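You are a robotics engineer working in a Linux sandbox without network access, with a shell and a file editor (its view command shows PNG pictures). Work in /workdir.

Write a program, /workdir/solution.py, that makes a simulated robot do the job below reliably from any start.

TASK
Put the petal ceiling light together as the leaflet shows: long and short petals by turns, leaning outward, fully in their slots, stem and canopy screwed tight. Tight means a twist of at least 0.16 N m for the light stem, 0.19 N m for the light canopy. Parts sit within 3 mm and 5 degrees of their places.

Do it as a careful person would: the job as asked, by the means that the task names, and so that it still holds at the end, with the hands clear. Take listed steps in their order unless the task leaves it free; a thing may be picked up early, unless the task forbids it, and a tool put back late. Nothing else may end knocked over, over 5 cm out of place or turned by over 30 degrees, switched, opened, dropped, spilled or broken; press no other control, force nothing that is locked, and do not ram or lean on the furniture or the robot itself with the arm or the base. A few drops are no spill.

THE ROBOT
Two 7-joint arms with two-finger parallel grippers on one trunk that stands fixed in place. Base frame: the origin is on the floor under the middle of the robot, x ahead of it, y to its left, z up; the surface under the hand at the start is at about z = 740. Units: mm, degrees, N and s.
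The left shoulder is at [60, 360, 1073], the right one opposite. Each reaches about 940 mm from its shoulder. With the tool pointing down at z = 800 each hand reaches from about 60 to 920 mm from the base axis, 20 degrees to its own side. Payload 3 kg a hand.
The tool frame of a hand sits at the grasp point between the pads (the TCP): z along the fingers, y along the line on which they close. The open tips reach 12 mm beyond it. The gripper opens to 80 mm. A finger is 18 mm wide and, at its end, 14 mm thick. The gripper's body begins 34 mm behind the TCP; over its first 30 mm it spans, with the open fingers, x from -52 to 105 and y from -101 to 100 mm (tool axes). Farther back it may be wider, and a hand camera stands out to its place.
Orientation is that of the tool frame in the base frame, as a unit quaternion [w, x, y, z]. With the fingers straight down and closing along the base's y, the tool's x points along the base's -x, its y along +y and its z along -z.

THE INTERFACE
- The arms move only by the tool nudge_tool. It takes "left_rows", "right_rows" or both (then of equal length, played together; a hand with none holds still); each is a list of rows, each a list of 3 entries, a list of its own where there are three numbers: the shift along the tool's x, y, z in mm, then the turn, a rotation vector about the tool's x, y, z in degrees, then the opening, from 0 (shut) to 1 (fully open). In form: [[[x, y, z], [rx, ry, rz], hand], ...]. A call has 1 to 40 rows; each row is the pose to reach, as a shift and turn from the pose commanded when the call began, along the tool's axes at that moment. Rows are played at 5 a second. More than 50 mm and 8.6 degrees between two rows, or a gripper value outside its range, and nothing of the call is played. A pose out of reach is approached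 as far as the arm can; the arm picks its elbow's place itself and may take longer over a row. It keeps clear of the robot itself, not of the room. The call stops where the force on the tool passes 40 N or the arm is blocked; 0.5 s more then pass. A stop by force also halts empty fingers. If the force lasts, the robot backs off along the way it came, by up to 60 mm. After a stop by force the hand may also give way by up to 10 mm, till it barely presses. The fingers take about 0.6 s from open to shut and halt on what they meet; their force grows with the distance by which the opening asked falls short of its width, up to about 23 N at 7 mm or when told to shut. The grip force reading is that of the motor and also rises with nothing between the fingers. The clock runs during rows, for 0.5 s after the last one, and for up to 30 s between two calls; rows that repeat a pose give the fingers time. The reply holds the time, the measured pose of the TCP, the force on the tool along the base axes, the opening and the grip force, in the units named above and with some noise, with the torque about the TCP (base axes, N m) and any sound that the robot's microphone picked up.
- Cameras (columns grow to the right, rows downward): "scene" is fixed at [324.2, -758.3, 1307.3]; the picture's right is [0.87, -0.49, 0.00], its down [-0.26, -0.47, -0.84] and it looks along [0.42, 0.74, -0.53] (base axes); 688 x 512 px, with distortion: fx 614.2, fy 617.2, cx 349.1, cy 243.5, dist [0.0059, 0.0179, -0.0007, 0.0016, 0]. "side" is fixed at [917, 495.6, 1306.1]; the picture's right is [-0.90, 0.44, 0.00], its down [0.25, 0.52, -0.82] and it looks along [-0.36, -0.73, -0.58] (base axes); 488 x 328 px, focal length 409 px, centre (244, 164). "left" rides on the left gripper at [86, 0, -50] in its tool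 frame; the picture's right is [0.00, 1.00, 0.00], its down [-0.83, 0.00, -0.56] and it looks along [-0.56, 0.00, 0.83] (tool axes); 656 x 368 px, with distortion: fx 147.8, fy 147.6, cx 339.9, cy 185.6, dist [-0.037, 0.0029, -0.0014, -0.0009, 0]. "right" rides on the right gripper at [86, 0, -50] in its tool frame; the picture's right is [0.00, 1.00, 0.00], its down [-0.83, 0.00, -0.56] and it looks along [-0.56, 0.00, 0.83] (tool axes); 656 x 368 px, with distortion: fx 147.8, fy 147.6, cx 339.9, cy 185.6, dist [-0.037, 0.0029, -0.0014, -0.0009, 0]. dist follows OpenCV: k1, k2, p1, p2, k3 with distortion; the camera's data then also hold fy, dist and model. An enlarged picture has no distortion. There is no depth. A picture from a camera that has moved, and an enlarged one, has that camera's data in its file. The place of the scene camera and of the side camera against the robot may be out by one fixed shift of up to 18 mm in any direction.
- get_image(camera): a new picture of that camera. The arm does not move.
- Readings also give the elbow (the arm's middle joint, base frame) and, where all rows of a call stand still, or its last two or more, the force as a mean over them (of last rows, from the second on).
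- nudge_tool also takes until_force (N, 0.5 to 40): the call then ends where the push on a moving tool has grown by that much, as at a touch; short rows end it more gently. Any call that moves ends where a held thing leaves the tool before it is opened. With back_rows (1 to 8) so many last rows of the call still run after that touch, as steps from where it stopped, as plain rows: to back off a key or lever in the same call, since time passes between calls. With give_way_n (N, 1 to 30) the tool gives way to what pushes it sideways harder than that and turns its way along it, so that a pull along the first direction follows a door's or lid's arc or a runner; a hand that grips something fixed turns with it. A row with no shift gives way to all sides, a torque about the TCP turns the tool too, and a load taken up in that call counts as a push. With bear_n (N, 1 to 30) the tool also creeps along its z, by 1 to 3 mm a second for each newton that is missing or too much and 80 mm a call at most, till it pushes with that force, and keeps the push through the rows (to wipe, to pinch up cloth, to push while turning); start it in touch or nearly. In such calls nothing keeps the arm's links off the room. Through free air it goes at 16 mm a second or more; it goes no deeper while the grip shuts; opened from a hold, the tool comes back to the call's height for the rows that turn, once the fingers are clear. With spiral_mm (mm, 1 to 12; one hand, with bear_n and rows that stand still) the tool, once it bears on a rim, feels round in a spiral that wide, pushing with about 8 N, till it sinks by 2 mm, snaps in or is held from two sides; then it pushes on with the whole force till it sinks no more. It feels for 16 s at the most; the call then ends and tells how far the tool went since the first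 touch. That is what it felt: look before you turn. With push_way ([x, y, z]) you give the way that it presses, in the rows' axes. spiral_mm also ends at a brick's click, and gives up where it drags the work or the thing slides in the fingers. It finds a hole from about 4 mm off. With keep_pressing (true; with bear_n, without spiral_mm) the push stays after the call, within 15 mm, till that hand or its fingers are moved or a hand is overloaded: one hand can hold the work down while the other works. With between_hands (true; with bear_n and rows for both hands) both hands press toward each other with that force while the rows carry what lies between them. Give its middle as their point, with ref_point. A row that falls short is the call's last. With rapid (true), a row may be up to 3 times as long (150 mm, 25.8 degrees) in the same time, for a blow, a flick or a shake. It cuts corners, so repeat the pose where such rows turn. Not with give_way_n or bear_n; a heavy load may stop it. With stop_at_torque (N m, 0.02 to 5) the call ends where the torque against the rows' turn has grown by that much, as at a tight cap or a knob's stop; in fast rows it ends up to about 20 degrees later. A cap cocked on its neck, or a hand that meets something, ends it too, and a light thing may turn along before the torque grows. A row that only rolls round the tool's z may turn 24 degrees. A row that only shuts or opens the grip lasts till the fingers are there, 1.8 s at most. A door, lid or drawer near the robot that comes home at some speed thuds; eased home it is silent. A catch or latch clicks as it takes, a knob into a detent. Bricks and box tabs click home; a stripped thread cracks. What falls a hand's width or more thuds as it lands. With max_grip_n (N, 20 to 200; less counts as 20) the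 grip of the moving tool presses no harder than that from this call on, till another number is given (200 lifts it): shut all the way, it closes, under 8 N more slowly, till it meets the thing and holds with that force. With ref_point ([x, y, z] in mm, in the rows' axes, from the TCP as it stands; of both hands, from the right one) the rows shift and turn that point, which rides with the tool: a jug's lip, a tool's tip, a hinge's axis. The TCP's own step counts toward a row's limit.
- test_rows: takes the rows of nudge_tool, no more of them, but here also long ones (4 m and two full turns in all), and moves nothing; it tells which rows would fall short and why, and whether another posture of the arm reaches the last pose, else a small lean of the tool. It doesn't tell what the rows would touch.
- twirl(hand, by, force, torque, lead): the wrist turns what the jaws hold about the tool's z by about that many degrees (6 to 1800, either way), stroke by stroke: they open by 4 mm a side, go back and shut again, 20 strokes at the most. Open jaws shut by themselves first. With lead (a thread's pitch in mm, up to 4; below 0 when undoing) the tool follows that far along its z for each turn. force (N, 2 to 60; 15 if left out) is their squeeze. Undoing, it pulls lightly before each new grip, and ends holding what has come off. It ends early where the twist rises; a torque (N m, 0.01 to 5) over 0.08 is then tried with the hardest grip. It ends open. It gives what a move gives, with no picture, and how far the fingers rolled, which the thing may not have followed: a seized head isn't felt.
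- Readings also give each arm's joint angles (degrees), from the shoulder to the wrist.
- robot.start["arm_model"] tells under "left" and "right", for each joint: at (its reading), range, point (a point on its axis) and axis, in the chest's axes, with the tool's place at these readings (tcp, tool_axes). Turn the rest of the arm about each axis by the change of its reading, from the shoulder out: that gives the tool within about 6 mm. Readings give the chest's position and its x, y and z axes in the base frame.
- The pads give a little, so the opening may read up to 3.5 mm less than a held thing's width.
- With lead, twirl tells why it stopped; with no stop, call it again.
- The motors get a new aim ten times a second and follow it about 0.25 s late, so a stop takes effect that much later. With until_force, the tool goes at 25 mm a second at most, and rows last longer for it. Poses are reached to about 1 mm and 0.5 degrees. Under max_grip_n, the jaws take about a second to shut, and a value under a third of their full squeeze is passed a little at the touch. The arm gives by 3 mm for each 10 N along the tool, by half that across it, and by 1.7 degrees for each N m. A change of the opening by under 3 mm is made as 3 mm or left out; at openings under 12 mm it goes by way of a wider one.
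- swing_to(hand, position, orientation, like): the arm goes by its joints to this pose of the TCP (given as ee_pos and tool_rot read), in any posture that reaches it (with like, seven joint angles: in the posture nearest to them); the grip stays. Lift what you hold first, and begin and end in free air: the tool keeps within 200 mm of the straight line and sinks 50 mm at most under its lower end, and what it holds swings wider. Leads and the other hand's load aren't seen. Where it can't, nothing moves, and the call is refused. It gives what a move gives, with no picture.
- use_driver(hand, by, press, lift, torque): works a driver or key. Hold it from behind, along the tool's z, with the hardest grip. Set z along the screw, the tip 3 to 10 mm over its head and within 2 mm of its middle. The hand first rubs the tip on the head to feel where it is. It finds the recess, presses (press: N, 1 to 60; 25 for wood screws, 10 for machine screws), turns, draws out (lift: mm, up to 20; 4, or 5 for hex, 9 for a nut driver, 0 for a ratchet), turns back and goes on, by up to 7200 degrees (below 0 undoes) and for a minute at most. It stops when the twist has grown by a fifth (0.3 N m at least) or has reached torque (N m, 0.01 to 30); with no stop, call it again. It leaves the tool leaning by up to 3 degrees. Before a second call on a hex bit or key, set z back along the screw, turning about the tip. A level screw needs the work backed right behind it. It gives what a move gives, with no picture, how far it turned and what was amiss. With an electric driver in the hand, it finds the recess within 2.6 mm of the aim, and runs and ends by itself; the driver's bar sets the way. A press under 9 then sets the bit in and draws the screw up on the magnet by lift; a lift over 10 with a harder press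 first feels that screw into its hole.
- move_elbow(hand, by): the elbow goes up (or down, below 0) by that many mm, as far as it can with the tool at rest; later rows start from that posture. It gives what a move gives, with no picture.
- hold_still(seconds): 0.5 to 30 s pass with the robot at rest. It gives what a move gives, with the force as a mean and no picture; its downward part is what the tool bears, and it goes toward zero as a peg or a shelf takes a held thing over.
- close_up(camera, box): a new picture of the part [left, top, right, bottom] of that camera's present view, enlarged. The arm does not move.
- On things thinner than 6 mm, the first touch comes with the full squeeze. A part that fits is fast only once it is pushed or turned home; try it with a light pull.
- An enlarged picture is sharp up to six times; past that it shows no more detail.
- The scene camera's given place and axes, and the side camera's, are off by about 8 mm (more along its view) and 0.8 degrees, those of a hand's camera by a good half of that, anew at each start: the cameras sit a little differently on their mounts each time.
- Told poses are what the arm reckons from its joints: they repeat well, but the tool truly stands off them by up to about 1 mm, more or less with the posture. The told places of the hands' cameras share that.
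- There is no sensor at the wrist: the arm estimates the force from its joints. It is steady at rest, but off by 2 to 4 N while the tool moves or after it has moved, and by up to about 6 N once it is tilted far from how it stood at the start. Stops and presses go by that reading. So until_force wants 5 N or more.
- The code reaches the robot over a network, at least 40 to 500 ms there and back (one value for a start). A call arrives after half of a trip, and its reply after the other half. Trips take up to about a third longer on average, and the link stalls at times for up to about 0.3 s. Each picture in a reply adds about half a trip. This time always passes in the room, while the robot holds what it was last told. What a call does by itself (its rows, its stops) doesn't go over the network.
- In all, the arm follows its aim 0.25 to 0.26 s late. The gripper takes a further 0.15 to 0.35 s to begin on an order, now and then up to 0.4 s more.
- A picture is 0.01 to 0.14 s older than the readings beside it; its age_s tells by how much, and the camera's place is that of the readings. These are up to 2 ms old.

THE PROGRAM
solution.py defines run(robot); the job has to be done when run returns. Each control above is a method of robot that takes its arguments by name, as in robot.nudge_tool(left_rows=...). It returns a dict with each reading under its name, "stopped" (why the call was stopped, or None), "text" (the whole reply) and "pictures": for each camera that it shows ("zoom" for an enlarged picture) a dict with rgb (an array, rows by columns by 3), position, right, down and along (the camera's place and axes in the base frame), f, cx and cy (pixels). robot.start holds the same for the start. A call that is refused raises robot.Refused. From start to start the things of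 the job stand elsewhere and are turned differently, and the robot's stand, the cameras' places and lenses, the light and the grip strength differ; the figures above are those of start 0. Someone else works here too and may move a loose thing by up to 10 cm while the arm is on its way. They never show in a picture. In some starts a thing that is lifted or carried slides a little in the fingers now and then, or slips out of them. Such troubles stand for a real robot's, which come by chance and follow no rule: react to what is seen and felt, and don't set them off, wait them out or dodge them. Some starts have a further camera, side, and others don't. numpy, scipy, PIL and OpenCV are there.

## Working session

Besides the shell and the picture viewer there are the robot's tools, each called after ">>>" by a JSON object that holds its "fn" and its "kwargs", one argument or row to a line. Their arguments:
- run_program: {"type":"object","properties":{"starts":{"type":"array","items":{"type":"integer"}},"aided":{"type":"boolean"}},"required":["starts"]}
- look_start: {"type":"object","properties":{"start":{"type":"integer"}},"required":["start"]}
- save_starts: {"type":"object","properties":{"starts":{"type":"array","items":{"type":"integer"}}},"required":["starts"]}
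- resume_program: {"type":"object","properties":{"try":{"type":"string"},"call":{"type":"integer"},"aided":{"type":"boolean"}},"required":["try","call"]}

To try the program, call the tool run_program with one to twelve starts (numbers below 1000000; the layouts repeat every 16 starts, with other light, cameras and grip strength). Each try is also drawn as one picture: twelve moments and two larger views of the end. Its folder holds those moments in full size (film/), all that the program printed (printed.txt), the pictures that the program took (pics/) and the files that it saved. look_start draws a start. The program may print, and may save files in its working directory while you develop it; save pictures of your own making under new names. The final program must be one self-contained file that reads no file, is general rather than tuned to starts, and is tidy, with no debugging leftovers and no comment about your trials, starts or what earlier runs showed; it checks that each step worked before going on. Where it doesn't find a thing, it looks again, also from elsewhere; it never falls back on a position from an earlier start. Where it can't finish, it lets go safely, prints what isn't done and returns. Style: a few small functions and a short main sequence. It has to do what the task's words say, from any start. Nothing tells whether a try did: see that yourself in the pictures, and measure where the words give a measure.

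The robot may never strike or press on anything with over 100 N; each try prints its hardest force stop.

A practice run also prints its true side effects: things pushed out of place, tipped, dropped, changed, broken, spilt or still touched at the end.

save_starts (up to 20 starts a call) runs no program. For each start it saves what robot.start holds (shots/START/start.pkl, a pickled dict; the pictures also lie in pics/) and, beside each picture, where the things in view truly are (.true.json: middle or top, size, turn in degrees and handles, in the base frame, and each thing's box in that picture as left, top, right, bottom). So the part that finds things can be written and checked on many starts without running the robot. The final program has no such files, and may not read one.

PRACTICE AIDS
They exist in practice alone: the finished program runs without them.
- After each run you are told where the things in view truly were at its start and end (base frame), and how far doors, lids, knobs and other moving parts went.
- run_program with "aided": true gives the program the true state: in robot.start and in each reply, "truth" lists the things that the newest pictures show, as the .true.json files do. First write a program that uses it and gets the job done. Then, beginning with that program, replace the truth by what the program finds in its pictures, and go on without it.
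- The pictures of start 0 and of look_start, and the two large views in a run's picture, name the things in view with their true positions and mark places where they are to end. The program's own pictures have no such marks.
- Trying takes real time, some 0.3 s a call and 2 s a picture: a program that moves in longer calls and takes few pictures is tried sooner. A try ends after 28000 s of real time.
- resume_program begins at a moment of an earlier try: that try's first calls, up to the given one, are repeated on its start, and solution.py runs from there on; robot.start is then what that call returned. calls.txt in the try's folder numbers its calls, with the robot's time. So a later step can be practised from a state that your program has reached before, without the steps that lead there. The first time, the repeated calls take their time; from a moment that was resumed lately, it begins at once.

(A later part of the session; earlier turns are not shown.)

View /workdir/v/k21.png

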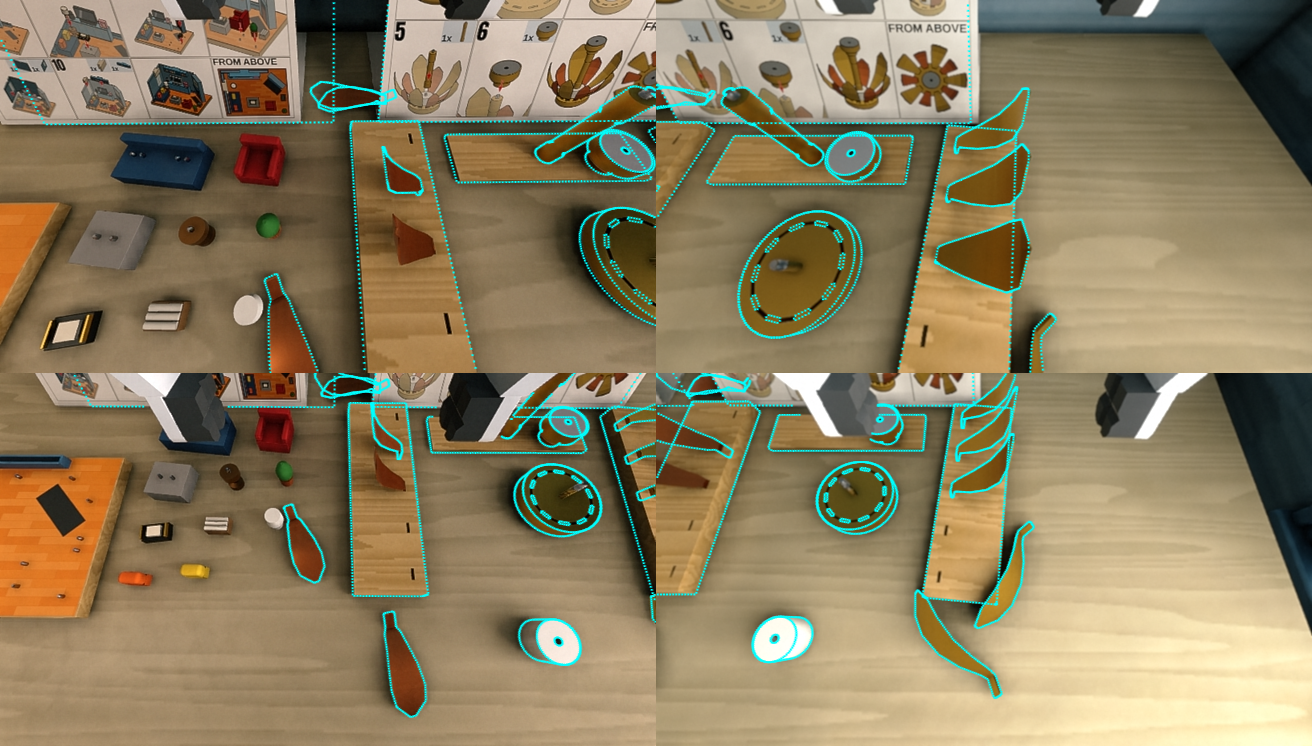

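```bash
cd /workdir && ls -la . src dev data | head -100
```

```text
.:
total 84
drwxr-xr-x 10 agent agent  4096 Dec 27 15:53 .
drwxr-xr-x 22 root  root   4096 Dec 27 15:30 ..
-rwxr-xr-x  1 agent agent   108 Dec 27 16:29 b.sh
drwxr-xr-x  2 agent agent  4096 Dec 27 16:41 data
drwxr-xr-x  2 agent agent  4096 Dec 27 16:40 dev
-rw-r--r--  1 agent agent   593 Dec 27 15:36 mont.py
drwxr-xr-x  2 agent agent  4096 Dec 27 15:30 pics
drwxr-xr-x 29 agent agent  4096 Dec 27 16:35 runs
drwxr-xr-x 18 agent agent  4096 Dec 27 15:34 shots
-rw-r--r--  1 agent agent 28017 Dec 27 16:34 solution.py
drwxr-xr-x  2 agent agent  4096 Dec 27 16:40 src
drwxr-xr-x  3 agent agent  4096 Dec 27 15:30 start0
-rw-r--r--  1 agent agent   706 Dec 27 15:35 tr.py
drwxr-xr-x  2 agent agent  4096 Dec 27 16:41 v

data:
total 316108
drwxr-xr-x  2 agent agent     4096 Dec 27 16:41 .
drwxr-xr-x 10 agent agent     4096 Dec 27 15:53 ..
-rw-r--r--  1 agent agent     3301 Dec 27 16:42 k21.pkl
-rw-r--r--  1 agent agent 20229758 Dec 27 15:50 s16.pkl
-rw-r--r--  1 agent agent 20229596 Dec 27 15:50 s17.pkl
-rw-r--r--  1 agent agent 20229595 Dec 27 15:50 s18.pkl
-rw-r--r--  1 agent agent 20229441 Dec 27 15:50 s19.pkl
-rw-r--r--  1 agent agent 20229744 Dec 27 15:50 s20.pkl
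-rw-r--r--  1 agent agent 20229765 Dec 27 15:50 s21.pkl
-rw-r--r--  1 agent agent 20229016 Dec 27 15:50 s22.pkl
-rw-r--r--  1 agent agent 20229588 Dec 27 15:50 s23.pkl
-rw-r--r--  1 agent agent 20229598 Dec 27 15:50 s24.pkl
-rw-r--r--  1 agent agent 20229592 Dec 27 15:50 s25.pkl
-rw-r--r--  1 agent agent 20229586 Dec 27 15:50 s26.pkl
-rw-r--r--  1 agent agent 20229623 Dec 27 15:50 s27.pkl
-rw-r--r--  1 agent agent 20229738 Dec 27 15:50 s28.pkl
-rw-r--r--  1 agent agent 20229427 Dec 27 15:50 s29.pkl
-rw-r--r--  1 agent agent 20229283 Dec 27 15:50 s30.pkl
-rw-r--r--  1 agent agent 20229749 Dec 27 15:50 s31.pkl

dev:
total 116
drwxr-xr-x  2 agent agent 4096 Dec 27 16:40 .
drwxr-xr-x 10 agent agent 4096 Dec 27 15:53 ..
-rw-r--r--  1 agent agent 1186 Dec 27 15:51 c1.py
-rw-r--r--  1 agent agent  264 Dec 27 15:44 cal0.npy
-rw-r--r--  1 agent agent 1120 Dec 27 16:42 d.py
-rw-r--r--  1 agent agent 1444 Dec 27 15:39 e1.py
-rw-r--r--  1 agent agent 1254 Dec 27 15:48 e2.py
-rw-r--r--  1 agent agent 3171 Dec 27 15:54 e3.py
-rw-r--r--  1 agent agent 2391 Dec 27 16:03 e4.py
-rw-r--r--  1 agent agent  663 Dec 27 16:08 e5.py
-rw-r--r--  1 agent agent 1848 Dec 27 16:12 e6.py
-rw-r--r--  1 agent agent 1937 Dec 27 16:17 e7.py
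-rw-r--r--  1 agent agent 2392 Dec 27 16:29 e8.py
-rw-r--r--  1 agent agent 1135 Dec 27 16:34 e9.py
-rw-r--r--  1 agent agent 1529 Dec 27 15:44 g1.py
-rw-r--r--  1 agent agent 3634 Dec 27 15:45 g2.py
-rw-r--r--  1 agent agent 1806 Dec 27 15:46 g3.py
-rw-r--r--  1 agent agent 2019 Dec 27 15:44 geo.py
-rw-r--r--  1 agent agent 3509 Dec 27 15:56 lib0.py
-rw-r--r--  1 agent agent 1968 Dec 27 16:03 lib1.py
-rw-r--r--  1 agent agent 1582 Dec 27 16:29 lib2.py
-rw-r--r--  1 agent agent  376 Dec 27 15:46 long.npy
-rw-r--r--  1 agent agent  376 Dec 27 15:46 short.npy
-rw-r--r--  1 agent agent  578 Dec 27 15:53 t1.py
-rw-r--r--  1 agent agent  895 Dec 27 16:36 t2.py
-rw-r--r--  1 agent agent 1813 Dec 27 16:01 t3.py
-rw-r--r--  1 agent agent  785 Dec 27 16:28 t4.py
-rw-r--r--  1 agent agent 1635 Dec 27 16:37 t5.py
-rw-r--r--  1 agent agent 1564 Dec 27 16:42 t6.py

src:
total 44
drwxr-xr-x  2 agent agent  4096 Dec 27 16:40 .
drwxr-xr-x 10 agent agent  4096 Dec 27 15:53 ..
-rw-r--r--  1 agent agent  2141 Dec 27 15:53 00_head.py
-rw-r--r--  1 agent agent  6875 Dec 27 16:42 05_shapes.py
-rw-r--r--  1 agent agent 11525 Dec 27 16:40 10_vision.py
-rw-r--r--  1 agent agent  7360 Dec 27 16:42 15_search.py
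-rw-r--r--  1 agent agent  2881 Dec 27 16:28 20_kinematics.py
```

```bash
cd /workdir && cat src/00_head.py src/05_shapes.py
```

```text
"""Put the petal ceiling light together: ring, short petals, long petals, stem, canopy.

The parts are found by fitting their shapes to the outlines in the hand cameras' pictures.
Poses are 4 x 4 matrices in the base frame; lengths are in mm and angles in degrees.
"""
import copy
import itertools

import cv2
import numpy as np
from scipy import ndimage
from scipy.spatial import cKDTree
from scipy.spatial.transform import Rotation

TABLE = 740.0
HANDS = ("right", "left")
UP = np.array([0.0, 0.0, 1.0])


class Trouble(Exception):
    """A step did not work out."""


# ---------------------------------------------------------------- geometry

def pose(place=(0, 0, 0), axes=None):
    out = np.eye(4)
    out[:3, 3] = place
    if axes is not None:
        out[:3, :3] = axes
    return out


def shift(x=0.0, y=0.0, z=0.0):
    return pose((x, y, z))


def turn(x=0.0, y=0.0, z=0.0):
    """The pose that turns by a rotation vector."""
    return pose(axes=cv2.Rodrigues(np.radians([x, y, z], dtype=float))[0])


def twist(of):
    """Shift and rotation vector of a pose."""
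    return np.r_[of[:3, 3], Rotation.from_matrix(of[:3, :3]).as_rotvec(degrees=True)]


def untwist(six):
    return shift(*six[:3]) @ turn(*six[3:6])


def inverse(of):
    return np.linalg.inv(of)


def moved(by, points):
    return np.asarray(points) @ np.swapaxes(by[..., :3, :3], -1, -2) + (
        by[:3, 3] if by.ndim == 2 else by[..., None, :3, 3])


def length(vectors):
    return np.linalg.norm(vectors, axis=-1)


def unit(vectors):
    vectors = np.asarray(vectors, float)
    return vectors / (length(vectors)[..., None] + 1e-12)


def tool_pose(place, along, closing):
    """The tool at a place, fingers along one direction, closing as near as may be along another."""
    z = unit(along)
    x = unit(np.cross(closing, z))
    return pose(place, np.c_[x, np.cross(z, x), z])


def downward(yaw=0.0, pitch=0.0):
    """Fingers down; with yaw 0 the camera looks ahead, and pitch swings the fingers that way."""
    return turn(z=yaw) @ turn(y=180 - pitch)


def ramp(value, zero, one):
    return np.clip((value - zero) / (one - zero), 0, 1)


# ---------------------------------------------------------------- shapes of the things

class Shape:
    """A body lofted through cross sections, with points along its edges and on its skin.

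    `marks` are closed lines on upward faces (slots, holes, rims) that show in pictures too.
    """

    def __init__(self, name, colour, sections, marks=(), spacing=2.5):
        self.name, self.colour = name, colour
        self.sections = np.array(sections, float)
        rings, corners = self.sections.shape[:2]
        self.vertices = self.sections.reshape(-1, 3)
        self.middle = (self.vertices.min(0) + self.vertices.max(0)) / 2
        self.radius = length(self.vertices - self.middle).max()
        index = np.arange(rings * corners).reshape(rings, corners)
        beside = np.roll(index, -1, 1)
        quads = np.stack([index[:-1], beside[:-1], beside[1:], index[1:]], -1).reshape(-1, 4)
        self.faces = list(quads) + [index[0, ::-1], index[-1]]
        self.normals = np.array([unit(np.cross(corners, np.roll(corners, -1, 0)).sum(0))
                                 for corners in (self.vertices[face] for face in self.faces)])
        self.edges = self._edge_points(spacing)
        self.marks = self._mark_points(marks, spacing)
        skin = np.vstack([polygon_points(self.vertices[face], spacing) for face in self.faces])
        self.skin = thinned(skin, spacing)

    def _edge_points(self, spacing):
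        """Rows of: point, direction, and the normals of the two faces that meet there."""
        normals = {}
        for face, normal in zip(self.faces, self.normals):
            for ends in zip(face, np.roll(face, -1)):
                normals.setdefault(tuple(sorted(ends)), []).append(normal)
        return np.array([[point, unit(self.vertices[b] - self.vertices[a]), *pair]
                         for (a, b), pair in normals.items()
                         for point in line_points(self.vertices[a], self.vertices[b], spacing)])

    @staticmethod
    def _mark_points(marks, spacing):
        return np.array([[point, unit(b - a)] for line in marks
                         for a, b in zip(line, np.roll(line, -1, 0))
                         for point in line_points(a, b, spacing)]).reshape(-1, 2, 3)


def line_points(a, b, spacing):
    count = max(1, round(length(b - a) / spacing))
    return a + np.outer((np.arange(count) + 0.5) / count, b - a)


def polygon_points(corners, spacing):
    """Points all over a convex polygon."""
    middle = corners.mean(0)
    steps = int(length(corners - middle).max() / spacing) + 1
    rings = [middle + (corners - middle) * (k + 1) / steps for k in range(steps)]
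    return np.vstack([corners] + [line_points(a, b, spacing) for ring in rings[::-1]
                                  for a, b in zip(ring, np.roll(ring, -1, 0))])


def thinned(points, cell):
    _, first = np.unique(np.floor(points / cell).astype(int), axis=0, return_index=True)
    return points[first]


def circle(radius, height, corners=36):
    angle = np.arange(corners) * 2 * np.pi / corners
    return np.c_[radius * np.cos(angle), radius * np.sin(angle), np.full(corners, height)]


def oblong(thick, wide, height=0.0):
    return np.array([[u * thick / 2, v * wide / 2, height]
                     for u, v in ((1, -1), (1, 1), (-1, 1), (-1, -1))])


def block_shape(name, colour, size, spacing=4.0):
    return Shape(name, colour, [oblong(*size[:2]), oblong(*size)], spacing=spacing)


def round_shape(name, colour, outline, marks=()):
    return Shape(name, colour, [circle(r, z) for r, z in outline], marks)


def petal_shape(name, colour, blade):
    """Origin at the root of the tab, z up along the tab, x the way the blade leans.

    `blade` lists x, z and width where its facets meet.
    """
    spine = np.array([(0, 0, TAB_WIDTH)] + blade, float)
    slope = np.degrees(np.arctan2(*np.diff(spine[:, :2], axis=0).T))
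    slope = np.r_[(slope[:-1] + slope[1:]) / 2, slope[-1]]
    sections = [oblong(1.7, 11, -TAB_LENGTH), oblong(3, TAB_WIDTH, 1.5 - TAB_LENGTH),
                oblong(3, TAB_WIDTH)]
    sections += [moved(shift(x, 0, z) @ turn(y=lean), oblong(1.0, width))
                 for (x, z, width), lean in zip(blade, slope)]
    shape = Shape(name, colour, sections)
    shape.spine = np.vstack([(0, -TAB_LENGTH, TAB_WIDTH), spine])
    return shape


TAB_WIDTH, TAB_LENGTH = 13.0, 20.3
HUB_TOP, POST_TOP, RING_HEIGHT, STEM_HEIGHT, CANOPY_HEIGHT = 26.0, 64.0, 30.0, 138.0, 36.0
SLOTS = [turn(z=36 * k) @ shift(40, 0, HUB_TOP) for k in range(10)]

SHORT = petal_shape("short petal", "copper", [
    (5.3, 5.06, 20.16), (19.66, 15.83, 26.3), (33.83, 30.7, 34.37), (43.82, 49.94, 39.25),
    (47.32, 67.85, 34.27), (48.23, 83.92, 6.5)])
LONG = petal_shape("long petal", "brass", [
    (6.57, 7.1, 19.06), (27.5, 23.25, 32.06), (47.32, 44.1, 41.94), (61.11, 71.0, 48.0),
    (65.91, 95.8, 42.05), (67.02, 118.0, 7.5)])
HUB = round_shape("hub", "brass", [(52, 8), (52, HUB_TOP)],
                  [moved(slot, oblong(3.5, 13.6)) for slot in SLOTS] + [circle(52, HUB_TOP)])
POST = round_shape("post", "brass", [(4, HUB_TOP), (4, POST_TOP)])
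RING = round_shape("ring", "white", [(24, 0), (24, RING_HEIGHT)],
                   [circle(4.5, RING_HEIGHT, 16), circle(24, RING_HEIGHT)])
STEM = round_shape("stem", "brass", [(11, 0), (11, 18), (9.4, 20), (9.4, 98), (11, 100), (11, 130),
                                     (3.7, 130.1), (3.7, STEM_HEIGHT)])
CANOPY = round_shape("canopy", "canopy", [(16, 0), (16, 15), (28, 20), (28, CANOPY_HEIGHT)],
                     [circle(26, CANOPY_HEIGHT), circle(4, CANOPY_HEIGHT, 16)])
RACK = block_shape("rack", "wood", (300, 91, 22))
BOARD = block_shape("board", "wood", (240, 64, 8))
LEAFLET = Shape("leaflet", "white", [oblong(4, 410) + (2, 0, 0), oblong(4, 410, 257) + (156.5, 0, 0)], spacing=6)
FOOT = Shape("leaflet's foot", "white", [oblong(160, 410, z) + (82, 0, 0) for z in (0, 4)], spacing=6)

# Parts of a hand in its tool frame, as ranges of x, y and z; a finger's y counts from its pad.
FINGER = [((-9, 9), (0, 14.5), (-8, 12)), ((-10.5, 10.5), (0, 21), (-20, -8)), ((-10.5, 10.5), (0, 26), (-34, -20))]
PALM = [((-20, 20), (-102, 102), (-60, -34)), ((-28, 28), (-102, 102), (-130, -60)),
        ((-52, -20), (-16, 16), (-80, -40)), ((20, 106), (-13, 13), (-90, -43)), ((-48, 48), (-48, 48), (-290, -90))]


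def box_shape(ranges):
    (left, right), (near, far), heights = ranges
    middle = ((left + right) / 2, (near + far) / 2, 0)
    return Shape("hand", None, [oblong(right - left, far - near, z) + middle for z in heights], spacing=5)


FINGER_SHAPES, PALM_SHAPES = list(map(box_shape, FINGER)), list(map(box_shape, PALM))


def hand_solids(tool, gap):
    fingers = [(shape, tool @ turn(z=side) @ shift(y=gap / 2)) for shape in FINGER_SHAPES for side in (0, 180)]
    return fingers + [(shape, tool) for shape in PALM_SHAPES]
```

```bash
cd /workdir && cat src/10_vision.py src/15_search.py src/20_kinematics.py
```

```text
# ---------------------------------------------------------------- pictures and outline fitting

class Camera:
    """What is learnt about a camera: its offset from the told place and the table's colour in it."""

    def __init__(self, name):
        self.name = name
        self.offset = np.eye(4)
        self.table_colour = np.array([0.11, 0.28])

    def learn_table_colour(self, views):
        """Take the commonest colour in pictures of the table."""
        colours = np.vstack([view.chroma()[::4, ::4, :2].reshape(-1, 2) for view in views])
        self.table_colour = np.median(colours, 0)
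        for width in (0.2, 0.1, 0.05, 0.05, 0.05):
            self.table_colour = colours[length(colours - self.table_colour) < width].mean(0)
        for view in views:
            view.maps.clear()


class View:
    """One undistorted picture. `nearness` is one over the depth of known things in it."""

    def __init__(self, camera, picture):
        self.camera, self.rgb = camera, picture["rgb"]
        self.told = told_pose(picture)
        self.focal = picture["f"]
        self.centre = np.array([picture["cx"], picture["cy"]]) - 0.5
        self.nearness = np.zeros(self.rgb.shape[:2], np.float32)
        self.tone = cv2.GaussianBlur(np.sqrt(self.rgb.astype(np.float32)), (0, 0), 0.6)
        self.maps = {}

    @property
    def pose(self):
        return self.told @ self.camera.offset

    def depth(self, points):
        return (points - self.pose[:3, 3]) @ self.pose[:3, 2]

    def project(self, points):
        seen = moved(inverse(self.pose), points)
        return seen[..., :2] / np.maximum(seen[..., 2:], 1e-3) * self.focal + self.centre

    def at(self, image, pixels, outside=0):
        """The values of an image at the nearest pixels."""
        height, width = image.shape[:2]
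        u, v = np.moveaxis(np.rint(np.clip(pixels, -1, 1e4)).astype(np.int32), -1, 0)
        values = image[np.clip(v, 0, height - 1), np.clip(u, 0, width - 1)]
        values[(u < 0) | (v < 0) | (u >= width) | (v >= height)] = outside
        return values

    def open_at(self, pixels, depth):
        return (self.at(self.nearness, pixels, 1) * np.maximum(depth - 2, 1) < 1) & (depth > 10)

    def shows(self, points):
        return self.open_at(self.project(points), self.depth(points))

    def silhouette(self, shape, where):
        mask = np.zeros(self.nearness.shape, np.uint8)
        corners = moved(where, shape.vertices)
        if self.depth(corners).min() > 5:
            pixels = np.rint(self.project(corners) * 8).astype(np.int32)
            for face in shape.faces:
                cv2.fillConvexPoly(mask, pixels[face], 1, shift=3)
        return mask

    def among(self, solids):
        """This view, with (shape, pose) pairs that hide what lies behind them."""
        nearness, size = np.zeros_like(self.nearness), self.nearness.shape[::-1]
        for shape, where in solids:
            local = inverse(self.pose) @ where
            corners, pixels = moved(local, shape.vertices), self.project(moved(where, shape.vertices))
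            for face, normal in zip(shape.faces, shape.normals @ local[:3, :3].T):
                distance = normal @ corners[face[0]]
                if distance > -0.5 or corners[face, 2].min() < 5:
                    continue
                low = np.maximum(pixels[face].min(0), 0).astype(int)
                high = np.minimum(pixels[face].max(0) + 2, size).astype(int)
                if (high > low).all():
                    u, v = ((np.arange(*span) - c) / self.focal for *span, c in zip(low, high, self.centre))
                    mask = np.zeros((len(v), len(u)), np.uint8)
                    cv2.fillConvexPoly(mask, np.rint(pixels[face] - low).astype(np.int32), 1)
                    plane = (normal[0] * u + normal[1] * v[:, None] + normal[2]) / distance
                    patch = nearness[low[1]:high[1], low[0]:high[0]]
                    np.maximum(patch, np.minimum(plane, 1 / corners[face, 2].min()) * mask, out=patch)
        out = copy.copy(self)
        out.nearness = np.maximum(self.nearness, grown(nearness, 2))
        return out

    def seen_from(self, frame):
        out = copy.copy(self)
        out.told = inverse(frame) @ self.told
        return out

    def chroma(self):
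        """Log red/green, log green/blue and log green."""
        logs = np.log(cv2.GaussianBlur(self.rgb.astype(np.float32), (0, 0), 0.7) + 3)
        return np.dstack([logs[..., 0] - logs[..., 1], logs[..., 1] - logs[..., 2], logs[..., 1]])

    def colour(self, name):
        """How much each pixel looks like a material, from 0 to 1."""
        if name not in self.maps:
            red, yellow, light = np.moveaxis(self.chroma() - np.r_[self.camera.table_colour, 0], -1, 0)
            self.maps[name] = COLOURS[name](red, yellow, light).astype(np.float32)
        return self.maps[name]


COLOURS = {
    "brass": lambda r, y, l: ramp(y - 0.5 * r, 0.36, 0.52) * ramp(r - 0.2 * y, 0.24, 0.14),
    "copper": lambda r, y, l: ramp(r, 0.2, 0.32) * ramp(r - 0.62 * y, 0.04, 0.16) * ramp(y - 0.3 * r, -0.15, -0.03),
    "wood": lambda r, y, l: ramp(r, 0.04, 0.08) * ramp(r, 0.3, 0.22) * ramp(y, 0.06, 0.13) * ramp(y, 0.62, 0.5),
    "canopy": lambda *pixel: np.maximum(COLOURS["brass"](*pixel), COLOURS["white"](*pixel)),
    "white": lambda r, y, l: ramp(y, -0.1, -0.18) * ramp(abs(r + 0.07), 0.16, 0.1) * ramp(l, 3.9, 4.3),
    "table": lambda r, y, l: ramp(r, 0.08, 0.04) * ramp(r, -0.15, -0.09) * ramp(y, -0.16, -0.1) * ramp(y, 0.36, 0.26),
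}


def told_pose(picture):
    axes = np.array([picture["right"], picture["down"], picture["along"]]).T
    return pose(picture["position"], Rotation.from_matrix(axes).as_matrix())


def grown(mask, pixels):
    return cv2.dilate(mask, np.ones((2 * pixels + 1,) * 2, np.uint8))


def outline(view, shape, where):
    """Points of the shape that should show as edges.

    Gives them with their outward normals across the line of sight, and which are on the silhouette.
    """
    eye = moved(inverse(where), view.pose[:3, 3])
    points, along, one, other = np.swapaxes(shape.edges, 0, 1)
    rim = ((points - eye) * one).sum(1) * ((points - eye) * other).sum(1) < 0
    points, normals = points[rim], unit(np.cross(along[rim], points[rim] - eye))
    normals *= np.sign((normals * (one + other)[rim]).sum(1))[:, None]
    just_outside = points + normals * (2.2 * length(points - eye) / view.focal)[:, None]
    rim = view.at(view.silhouette(shape, where), view.project(moved(where, just_outside))) == 0
    marks, along = np.swapaxes(shape.marks[shape.marks[:, 0, 2] < eye[2]], 0, 1)
    points = moved(where, np.vstack([points[rim], marks]))
    normals = np.vstack([normals[rim], unit(np.cross(along, marks - eye))]) @ where[:3, :3].T
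    on_rim = np.arange(len(points)) < rim.sum()
    shown = view.shows(points)
    return points[shown], normals[shown], on_rim[shown]


def find_edges(view, shape, where, reach):
    """Search across the outline for the picture's edges.

    Gives points, normals, the way to the edge in mm, the edge's strength (0 to 1) and mm per pixel.
    """
    points, normals, on_rim = outline(view, shape, where)
    if len(points) == 0:
        return points, normals, np.zeros(0), np.zeros(0), np.zeros(0)
    pixels = view.project(points)
    across = view.project(points + 0.1 * normals) - pixels
    pixel_size = 0.1 / length(across)
    across = unit(across)
    half = int(np.clip(reach / np.median(pixel_size), 2, 40) * 2)
    steps = np.arange(-half - 4, half + 5) * 0.5
    lines = pixels[:, None] + across[:, None] * steps[:, None]
    sideways = (across[:, ::-1] * [1, -1])[:, None]

    def profile(image):
        return sum(cv2.remap(image, (lines + k * sideways).astype(np.float32), None, cv2.INTER_LINEAR,
                             borderMode=cv2.BORDER_REPLICATE) for k in (-1, 0, 1)) / 3

    tone, material = profile(view.tone), profile(view.colour(shape.colour))
    contrast = length(tone[:, 6:-2] - tone[:, 2:-6])
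    likely = (0.1 + 0.9 * material[:, :-8]) * (1 - 0.7 * material[:, 8:])
    likely[~on_rim] = 1
    likely *= view.open_at(lines[:, 4:-4], view.depth(points)[:, None] - 3)
    peak = contrast >= ndimage.maximum_filter1d(contrast, 3, axis=1)
    peak[:, [0, -1]] = False
    score = np.tanh(contrast / 1.5) * likely * peak
    best = np.clip((score * (1 - 0.5 * (steps[4:-4] * 2 / half) ** 2)).argmax(1), 1, 2 * half - 1)
    rows = np.arange(len(best))
    before, top, after = (contrast[rows, best + k] for k in (-1, 0, 1))
    between = np.clip(0.5 * (after - before) / (2 * top - before - after + 1e-6), -0.5, 0.5)
    way = (steps[best + 4] + 0.5 * between) * pixel_size
    return points, normals, way, ramp(score[rows, best], 0.08, 0.4), pixel_size


def motion_rows(points, normals, frame):
    """How far each point moves along its normal for each small shift and turn of a frame."""
    points, normals = moved(inverse(frame), points), normals @ frame[:3, :3]
    return np.c_[normals, np.radians(np.cross(points, normals))]


def robust_step(rows, way, weight, noise, reach, so_far, leeway):
    """Least squares that ignores stray edges and keeps within about `leeway` of the first guess."""
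    stiffness = 1 / np.square(leeway)
    step = np.zeros(len(leeway))
    for width in reach * np.array([1, 0.6, 0.4, 0.25, 0.25]):
        trust = weight / noise ** 2 / (1 + ((rows @ step - way) / np.maximum(width, noise)) ** 2) ** 2
        step = np.linalg.solve((rows.T * trust) @ rows + np.diag(stiffness),
                               (rows.T * trust) @ way - stiffness * so_far)
    return step


FREE = (20, 20, 20, 20, 20, 20)
UPRIGHT = (20, 20, 1, 0.001, 0.001, 20)


def fit(shape, guess, views, reaches=(4, 2, 1, 0.6), leeway=FREE, about=None):
    """Move the shape till its outline lies on the pictures' edges.

    Gives its pose and the share of its outline that does. `leeway` holds in the frame `about`.
    """
    about = shift(*shape.middle) if about is None else about
    where, support = guess, 0.0
    for reach in reaches:
        found = [find_edges(view, shape, where, reach) for view in views]
        if sum(len(edges[0]) for edges in found) < 20:
            return guess, 0.0
        points, normals, way, strength, pixel_size = map(np.concatenate, zip(*found))
        rows = motion_rows(points, normals, where @ about)
        so_far = twist(inverse(guess @ about) @ where @ about)
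        step = robust_step(rows, way, strength, 0.1 + pixel_size, reach, so_far, leeway)
        where = where @ about @ untwist(step) @ inverse(about)
        support = np.mean(strength * (abs(rows @ step - way) < 0.25 + 0.9 * pixel_size))
    return where, support


def calibrate(camera, hub, views):
    """Learn the camera's offset from views of the hub from several sides; gives the hub's pose."""
    first, leeway = hub, UPRIGHT + (4, 4, 4, 0.5, 0.5, 0.5)
    for reach in (7, 7, 5, 4, 3, 2, 1, 0.6, 0.6):
        found = [find_edges(view, HUB, hub, reach) for view in views]
        rows = np.vstack([np.c_[motion_rows(*edges[:2], hub), -motion_rows(*edges[:2], view.pose)]
                          for view, edges in zip(views, found)])
        _, _, way, strength, pixel_size = map(np.concatenate, zip(*found))
        so_far = np.r_[twist(inverse(first) @ hub), twist(camera.offset)]
        step = robust_step(rows, way, strength / 30, 0.1 + pixel_size, reach, so_far, leeway)
        hub, camera.offset = hub @ untwist(step[:6]), camera.offset @ untwist(step[6:])
    return hub


# ---------------------------------------------------------------- searching the table

class Votes:
    """For each cell of a box over the table, the share of the views that show a colour there."""

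    def __init__(self, views, images, low, high, cell=4.0):
        self.low, self.cell = np.array(low, float), cell
        size = np.ceil((np.array(high) - low) / cell).astype(int) + 1
        total, self.count = np.zeros((2, size[2], size[0], size[1]), np.float32)
        rows, columns = np.ogrid[:size[0], :size[1]]
        for view, image in zip(views, images):
            lens = pose(axes=[[view.focal, 0, view.centre[0]], [0, view.focal, view.centre[1]], [0, 0, 1]])
            layers = np.dstack([image, 1 - view.nearness]).astype(np.float32)
            for level in range(size[2]):
                plane = [[0, cell, low[0]], [cell, 0, low[1]], [0, 0, low[2] + level * cell], [0, 0, 1]]
                warp = (lens @ inverse(view.pose))[:3] @ plane
                seen = cv2.warpPerspective(layers, warp, (size[1], size[0]), flags=cv2.WARP_INVERSE_MAP)
                depth = (warp[2, 0] * columns + warp[2, 2]).astype(np.float32) + np.float32(warp[2, 1] * rows)
                shown = ((1 - seen[..., 1]) * (depth - cell) < 1) & (depth > 20)
                total[level] += seen[..., 0] * shown
                self.count[level] += shown
        self.count = np.moveaxis(self.count, 0, 2)
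        self.share = np.ascontiguousarray((np.moveaxis(total, 0, 2) + 0.15) / (self.count + 0.4))
        self.share[[0, -1]] = self.share[:, [0, -1]] = self.share[..., -1] = 0

    def places(self, cells):
        return np.argwhere(cells) * self.cell + self.low

    def mean_at(self, poses, points, share):
        """The mean share at the points of a body, for many poses of it."""
        cells = (moved(poses.astype(np.float32), np.float32(points)) - np.float32(self.low)) / self.cell + 0.5
        index = np.ravel_multi_index(np.moveaxis(cells.astype(np.int32), -1, 0), share.shape, mode="clip")
        return (share.ravel()[index] * (cells[..., 2] > -1)).mean(-1)


def spread_out(points, count):
    """So many of the points, as far from each other as may be."""
    chosen, distance = [], length(points - points.mean(0))
    for _ in range(count):
        chosen.append(points[distance.argmax()])
        distance = np.minimum(distance if len(chosen) > 1 else np.inf, length(points - chosen[-1]))
    return np.array(chosen)


def many_poses(places, rotations):
    out = np.tile(np.eye(4), (len(places), 1, 1))
    out[:, :3, 3], out[:, :3, :3] = places, rotations.as_matrix()
    return out


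def probes(shape, height):
    """Points on the shape and points just off its sharp edges, up to a height."""
    points, _, one, other = np.swapaxes(shape.edges, 0, 1)
    around = (points + 8 * unit(one + other))[((one * other).sum(1) < 0.7) & (points[:, 2] < height)]
    around[:, 2] = np.maximum(around[:, 2], shape.skin[:, 2].min())
    return spread_out(shape.skin[shape.skin[:, 2] < height], 70), spread_out(around, 50)


def local_best(poses, scores, centre, count):
    """Which poses are among the `count` best in their neighbourhood, best first."""
    order = np.argsort(-scores)
    cells = np.floor(moved(poses[order], centre[None])[:, 0, :2] / 40) @ (1, 1000)
    rank = np.tril(cells[:, None] == cells, -1).sum(1)
    return order[(rank < count) & (scores[order] > 0.1)]


def likely_poses(shape, votes, stances):
    """Poses at which the shape fills cells of its colour and ends where they end, best first.

    `stances` are the ways it may stand on the table; with none it may lie any way.
    """
    inside, around = probes(shape, (votes.share.shape[2] - 3) * votes.cell if stances else np.inf)
    seeds, centre = thinned(votes.places(votes.share > 0.65), 14), inside.mean(0)
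    if stances:
        seeds, stances = thinned(seeds * (1, 1, 0), 14) + TABLE * UP, np.array(stances)
        spread = np.array([8, 8, 1, 0, 0, 4 * (len(stances) > 3)])
    else:
        anchor = shape.skin[length(shape.skin - centre).argmin()]
        stances = many_poses(np.zeros((1200, 3)), Rotation.random(1200, random_state=0)) @ shift(*-anchor)
        spread = np.array([6, 6, 6, 12, 12, 12])
    if len(seeds) == 0:
        return []
    random = np.random.default_rng(0)
    seeds, blurred = random.permutation(seeds)[:2000], ndimage.gaussian_filter(ndimage.maximum_filter(votes.share, 3), 1)
    scores = np.array([votes.mean_at(shift(*seed) @ stances, inside[:20], blurred) for seed in seeds])
    poses = np.array([shift(*seed) @ stances[k] for seed, row in zip(seeds, scores) for k in np.argsort(-row)[:2]])
    for size in np.geomspace(1, 0.15, 12):
        steps = random.normal(size=(20, 6)) * spread * size * (np.arange(20) > 0)[:, None]
        steps = many_poses(steps[:, :3], Rotation.from_rotvec(steps[:, 3:], degrees=True))
        trials = poses[:, None] @ (shift(*centre) @ steps @ shift(*-centre))
        scores = votes.mean_at(trials, inside, votes.share) - 0.6 * votes.mean_at(trials, around, votes.share)
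        poses = trials[np.arange(len(trials)), scores.argmax(1)]
        poses = poses[local_best(poses, scores.max(1), centre, 8 + 30 * size ** 2)]
    return list(poses)


def apart(shape, one, other):
    """How far two poses of a shape differ, on average over its skin."""
    points = shape.skin[::max(1, len(shape.skin) // 100)]
    return cKDTree(moved(one, shape.skin)).query(moved(other, points))[0].mean()


def best_views(views, shape, where, count):
    points = moved(where, shape.skin[::10])
    worth = [view.shows(points).mean() * view.focal / length(points - view.pose[:3, 3]).mean() for view in views]
    return [views[k] for k in np.argsort(worth)[::-1][:count]]


def search(shape, views, count, region, known=(), stances=None):
    """Up to `count` poses of a shape in a region of the table, each with its support."""
    votes = Votes(views, [view.colour(shape.colour) for view in views], *region)
    poses, found = likely_poses(shape, votes, stances), []
    taken = [cKDTree(moved(where, other.skin)) for other, where in known]
    sample = spread_out(shape.skin, 40)

    def free(where, reach=9, share=0.6):
        points = moved(where, sample)
        return all(np.mean(tree.query(points, distance_upper_bound=reach)[0] < reach) < share for tree in taken)

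    for _ in range(2 * count + 5):
        poses = list(filter(free, poses))
        if not poses or sum(support > 0.6 for _, support in found) >= count:
            break
        rivals = []
        for where in poses:
            near = length(moved(where, shape.middle) - moved(poses[0], shape.middle)) < 0.6 * shape.radius
            if near and len(rivals) < 4 and all(apart(shape, where, rival) > 2.5 for rival in rivals):
                rivals.append(where)
        seeing = best_views(views, shape, poses[0], 6)
        fits = [fit(shape, where, seeing, (8, 6, 4, 3, 2, 1.5), UPRIGHT if stances else FREE) for where in rivals]
        fits = [result for result in fits if free(result[0], 4) and result[1] > 0.2]
        taken.append(cKDTree(moved(poses[0], shape.skin)))
        if fits:
            found.append(max(fits, key=lambda result: result[1]))
            taken[-1] = cKDTree(moved(found[-1][0], shape.skin))
        poses = poses[1:]
    return sorted(found, key=lambda result: -result[1])[:count]


# ---------------------------------------------------------------- what the arms can reach

class Kinematics:
    """Forward and inverse kinematics of one arm, for many poses at once."""

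    REST = np.array([10.0, 15.0, 5.0, 110.0, 0.0, 55.0])
    MARGIN = np.array([[10, 10, 10, 38, 10, 8, 6], [10, 10, 10, 8, 10, 8, 6]])

    def __init__(self, model, chest):
        self.at = np.array(model["at"])
        self.points = moved(chest, model["point"])
        self.axes = unit(model["axis"]) @ chest[:3, :3].T
        self.tool = chest @ pose(model["tcp"], Rotation.from_matrix(np.transpose(model["tool_axes"])).as_matrix())
        self.low, self.high = np.transpose(model["range"]) + self.MARGIN * [[1], [-1]]

    def forward(self, joints):
        """The tool's poses, and the points and axes of the joints."""
        total, points, axes = np.tile(np.eye(4), (len(joints), 1, 1)), [], []
        for point, axis, angles in zip(self.points, self.axes, np.radians(joints - self.at).T):
            points.append(total[:, :3, :3] @ point + total[:, :3, 3])
            axes.append(total[:, :3, :3] @ axis)
            cross, step = np.cross(np.eye(3), axis), np.tile(np.eye(4), (len(joints), 1, 1))
            step[:, :3, :3] += np.multiply.outer(np.sin(angles), cross)
            step[:, :3, :3] += np.multiply.outer(1 - np.cos(angles), cross @ cross)
            step[:, :3, 3] = point - step[:, :3, :3] @ point
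            total = total @ step
        return total @ self.tool, np.stack(points, 1), np.stack(axes, 1)

    def solve(self, goals):
        """Joint angles near the rest posture for tool poses, and which poses are within reach."""
        goals = np.reshape(goals, (-1, 4, 4))
        joints = np.tile(np.r_[self.REST, 0], (len(goals), 1))
        for pull in np.r_[np.full(14, 0.3), np.zeros(5)]:
            tools, points, axes = self.forward(joints)
            error = np.c_[goals[:, :3, 3] - tools[:, :3, 3], 200 * (goals[:, :3, 2] - tools[:, :3, 2])]
            rates = np.radians(np.dstack([np.cross(axes, tools[:, None, :3, 3] - points),
                                          200 * np.cross(axes, tools[:, None, :3, 2])]))[:, :6]
            gram = rates @ np.swapaxes(rates, 1, 2) + 0.03 * np.eye(6)
            wanted = rates @ error[..., None] + 0.03 * pull * (self.REST - joints[:, :6])[..., None]
            step = np.linalg.solve(gram, wanted)[..., 0]
            step *= 25 / np.maximum(25, abs(step).max(1, keepdims=True))
            joints[:, :6] = np.clip(joints[:, :6] + step, self.low[:6], self.high[:6])
        across = np.einsum("nij,ni->nj", tools[:, :3, :2], goals[:, :3, 0])
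        roll = np.degrees(np.arctan2(across[:, 1], across[:, 0])) * np.sign(self.axes[6] @ self.tool[:3, 2])
        joints[:, 6] = (roll - self.low[6]) % 360 + self.low[6]
        return joints, (length(error) < 2) & (joints[:, 6] < self.high[6])
```

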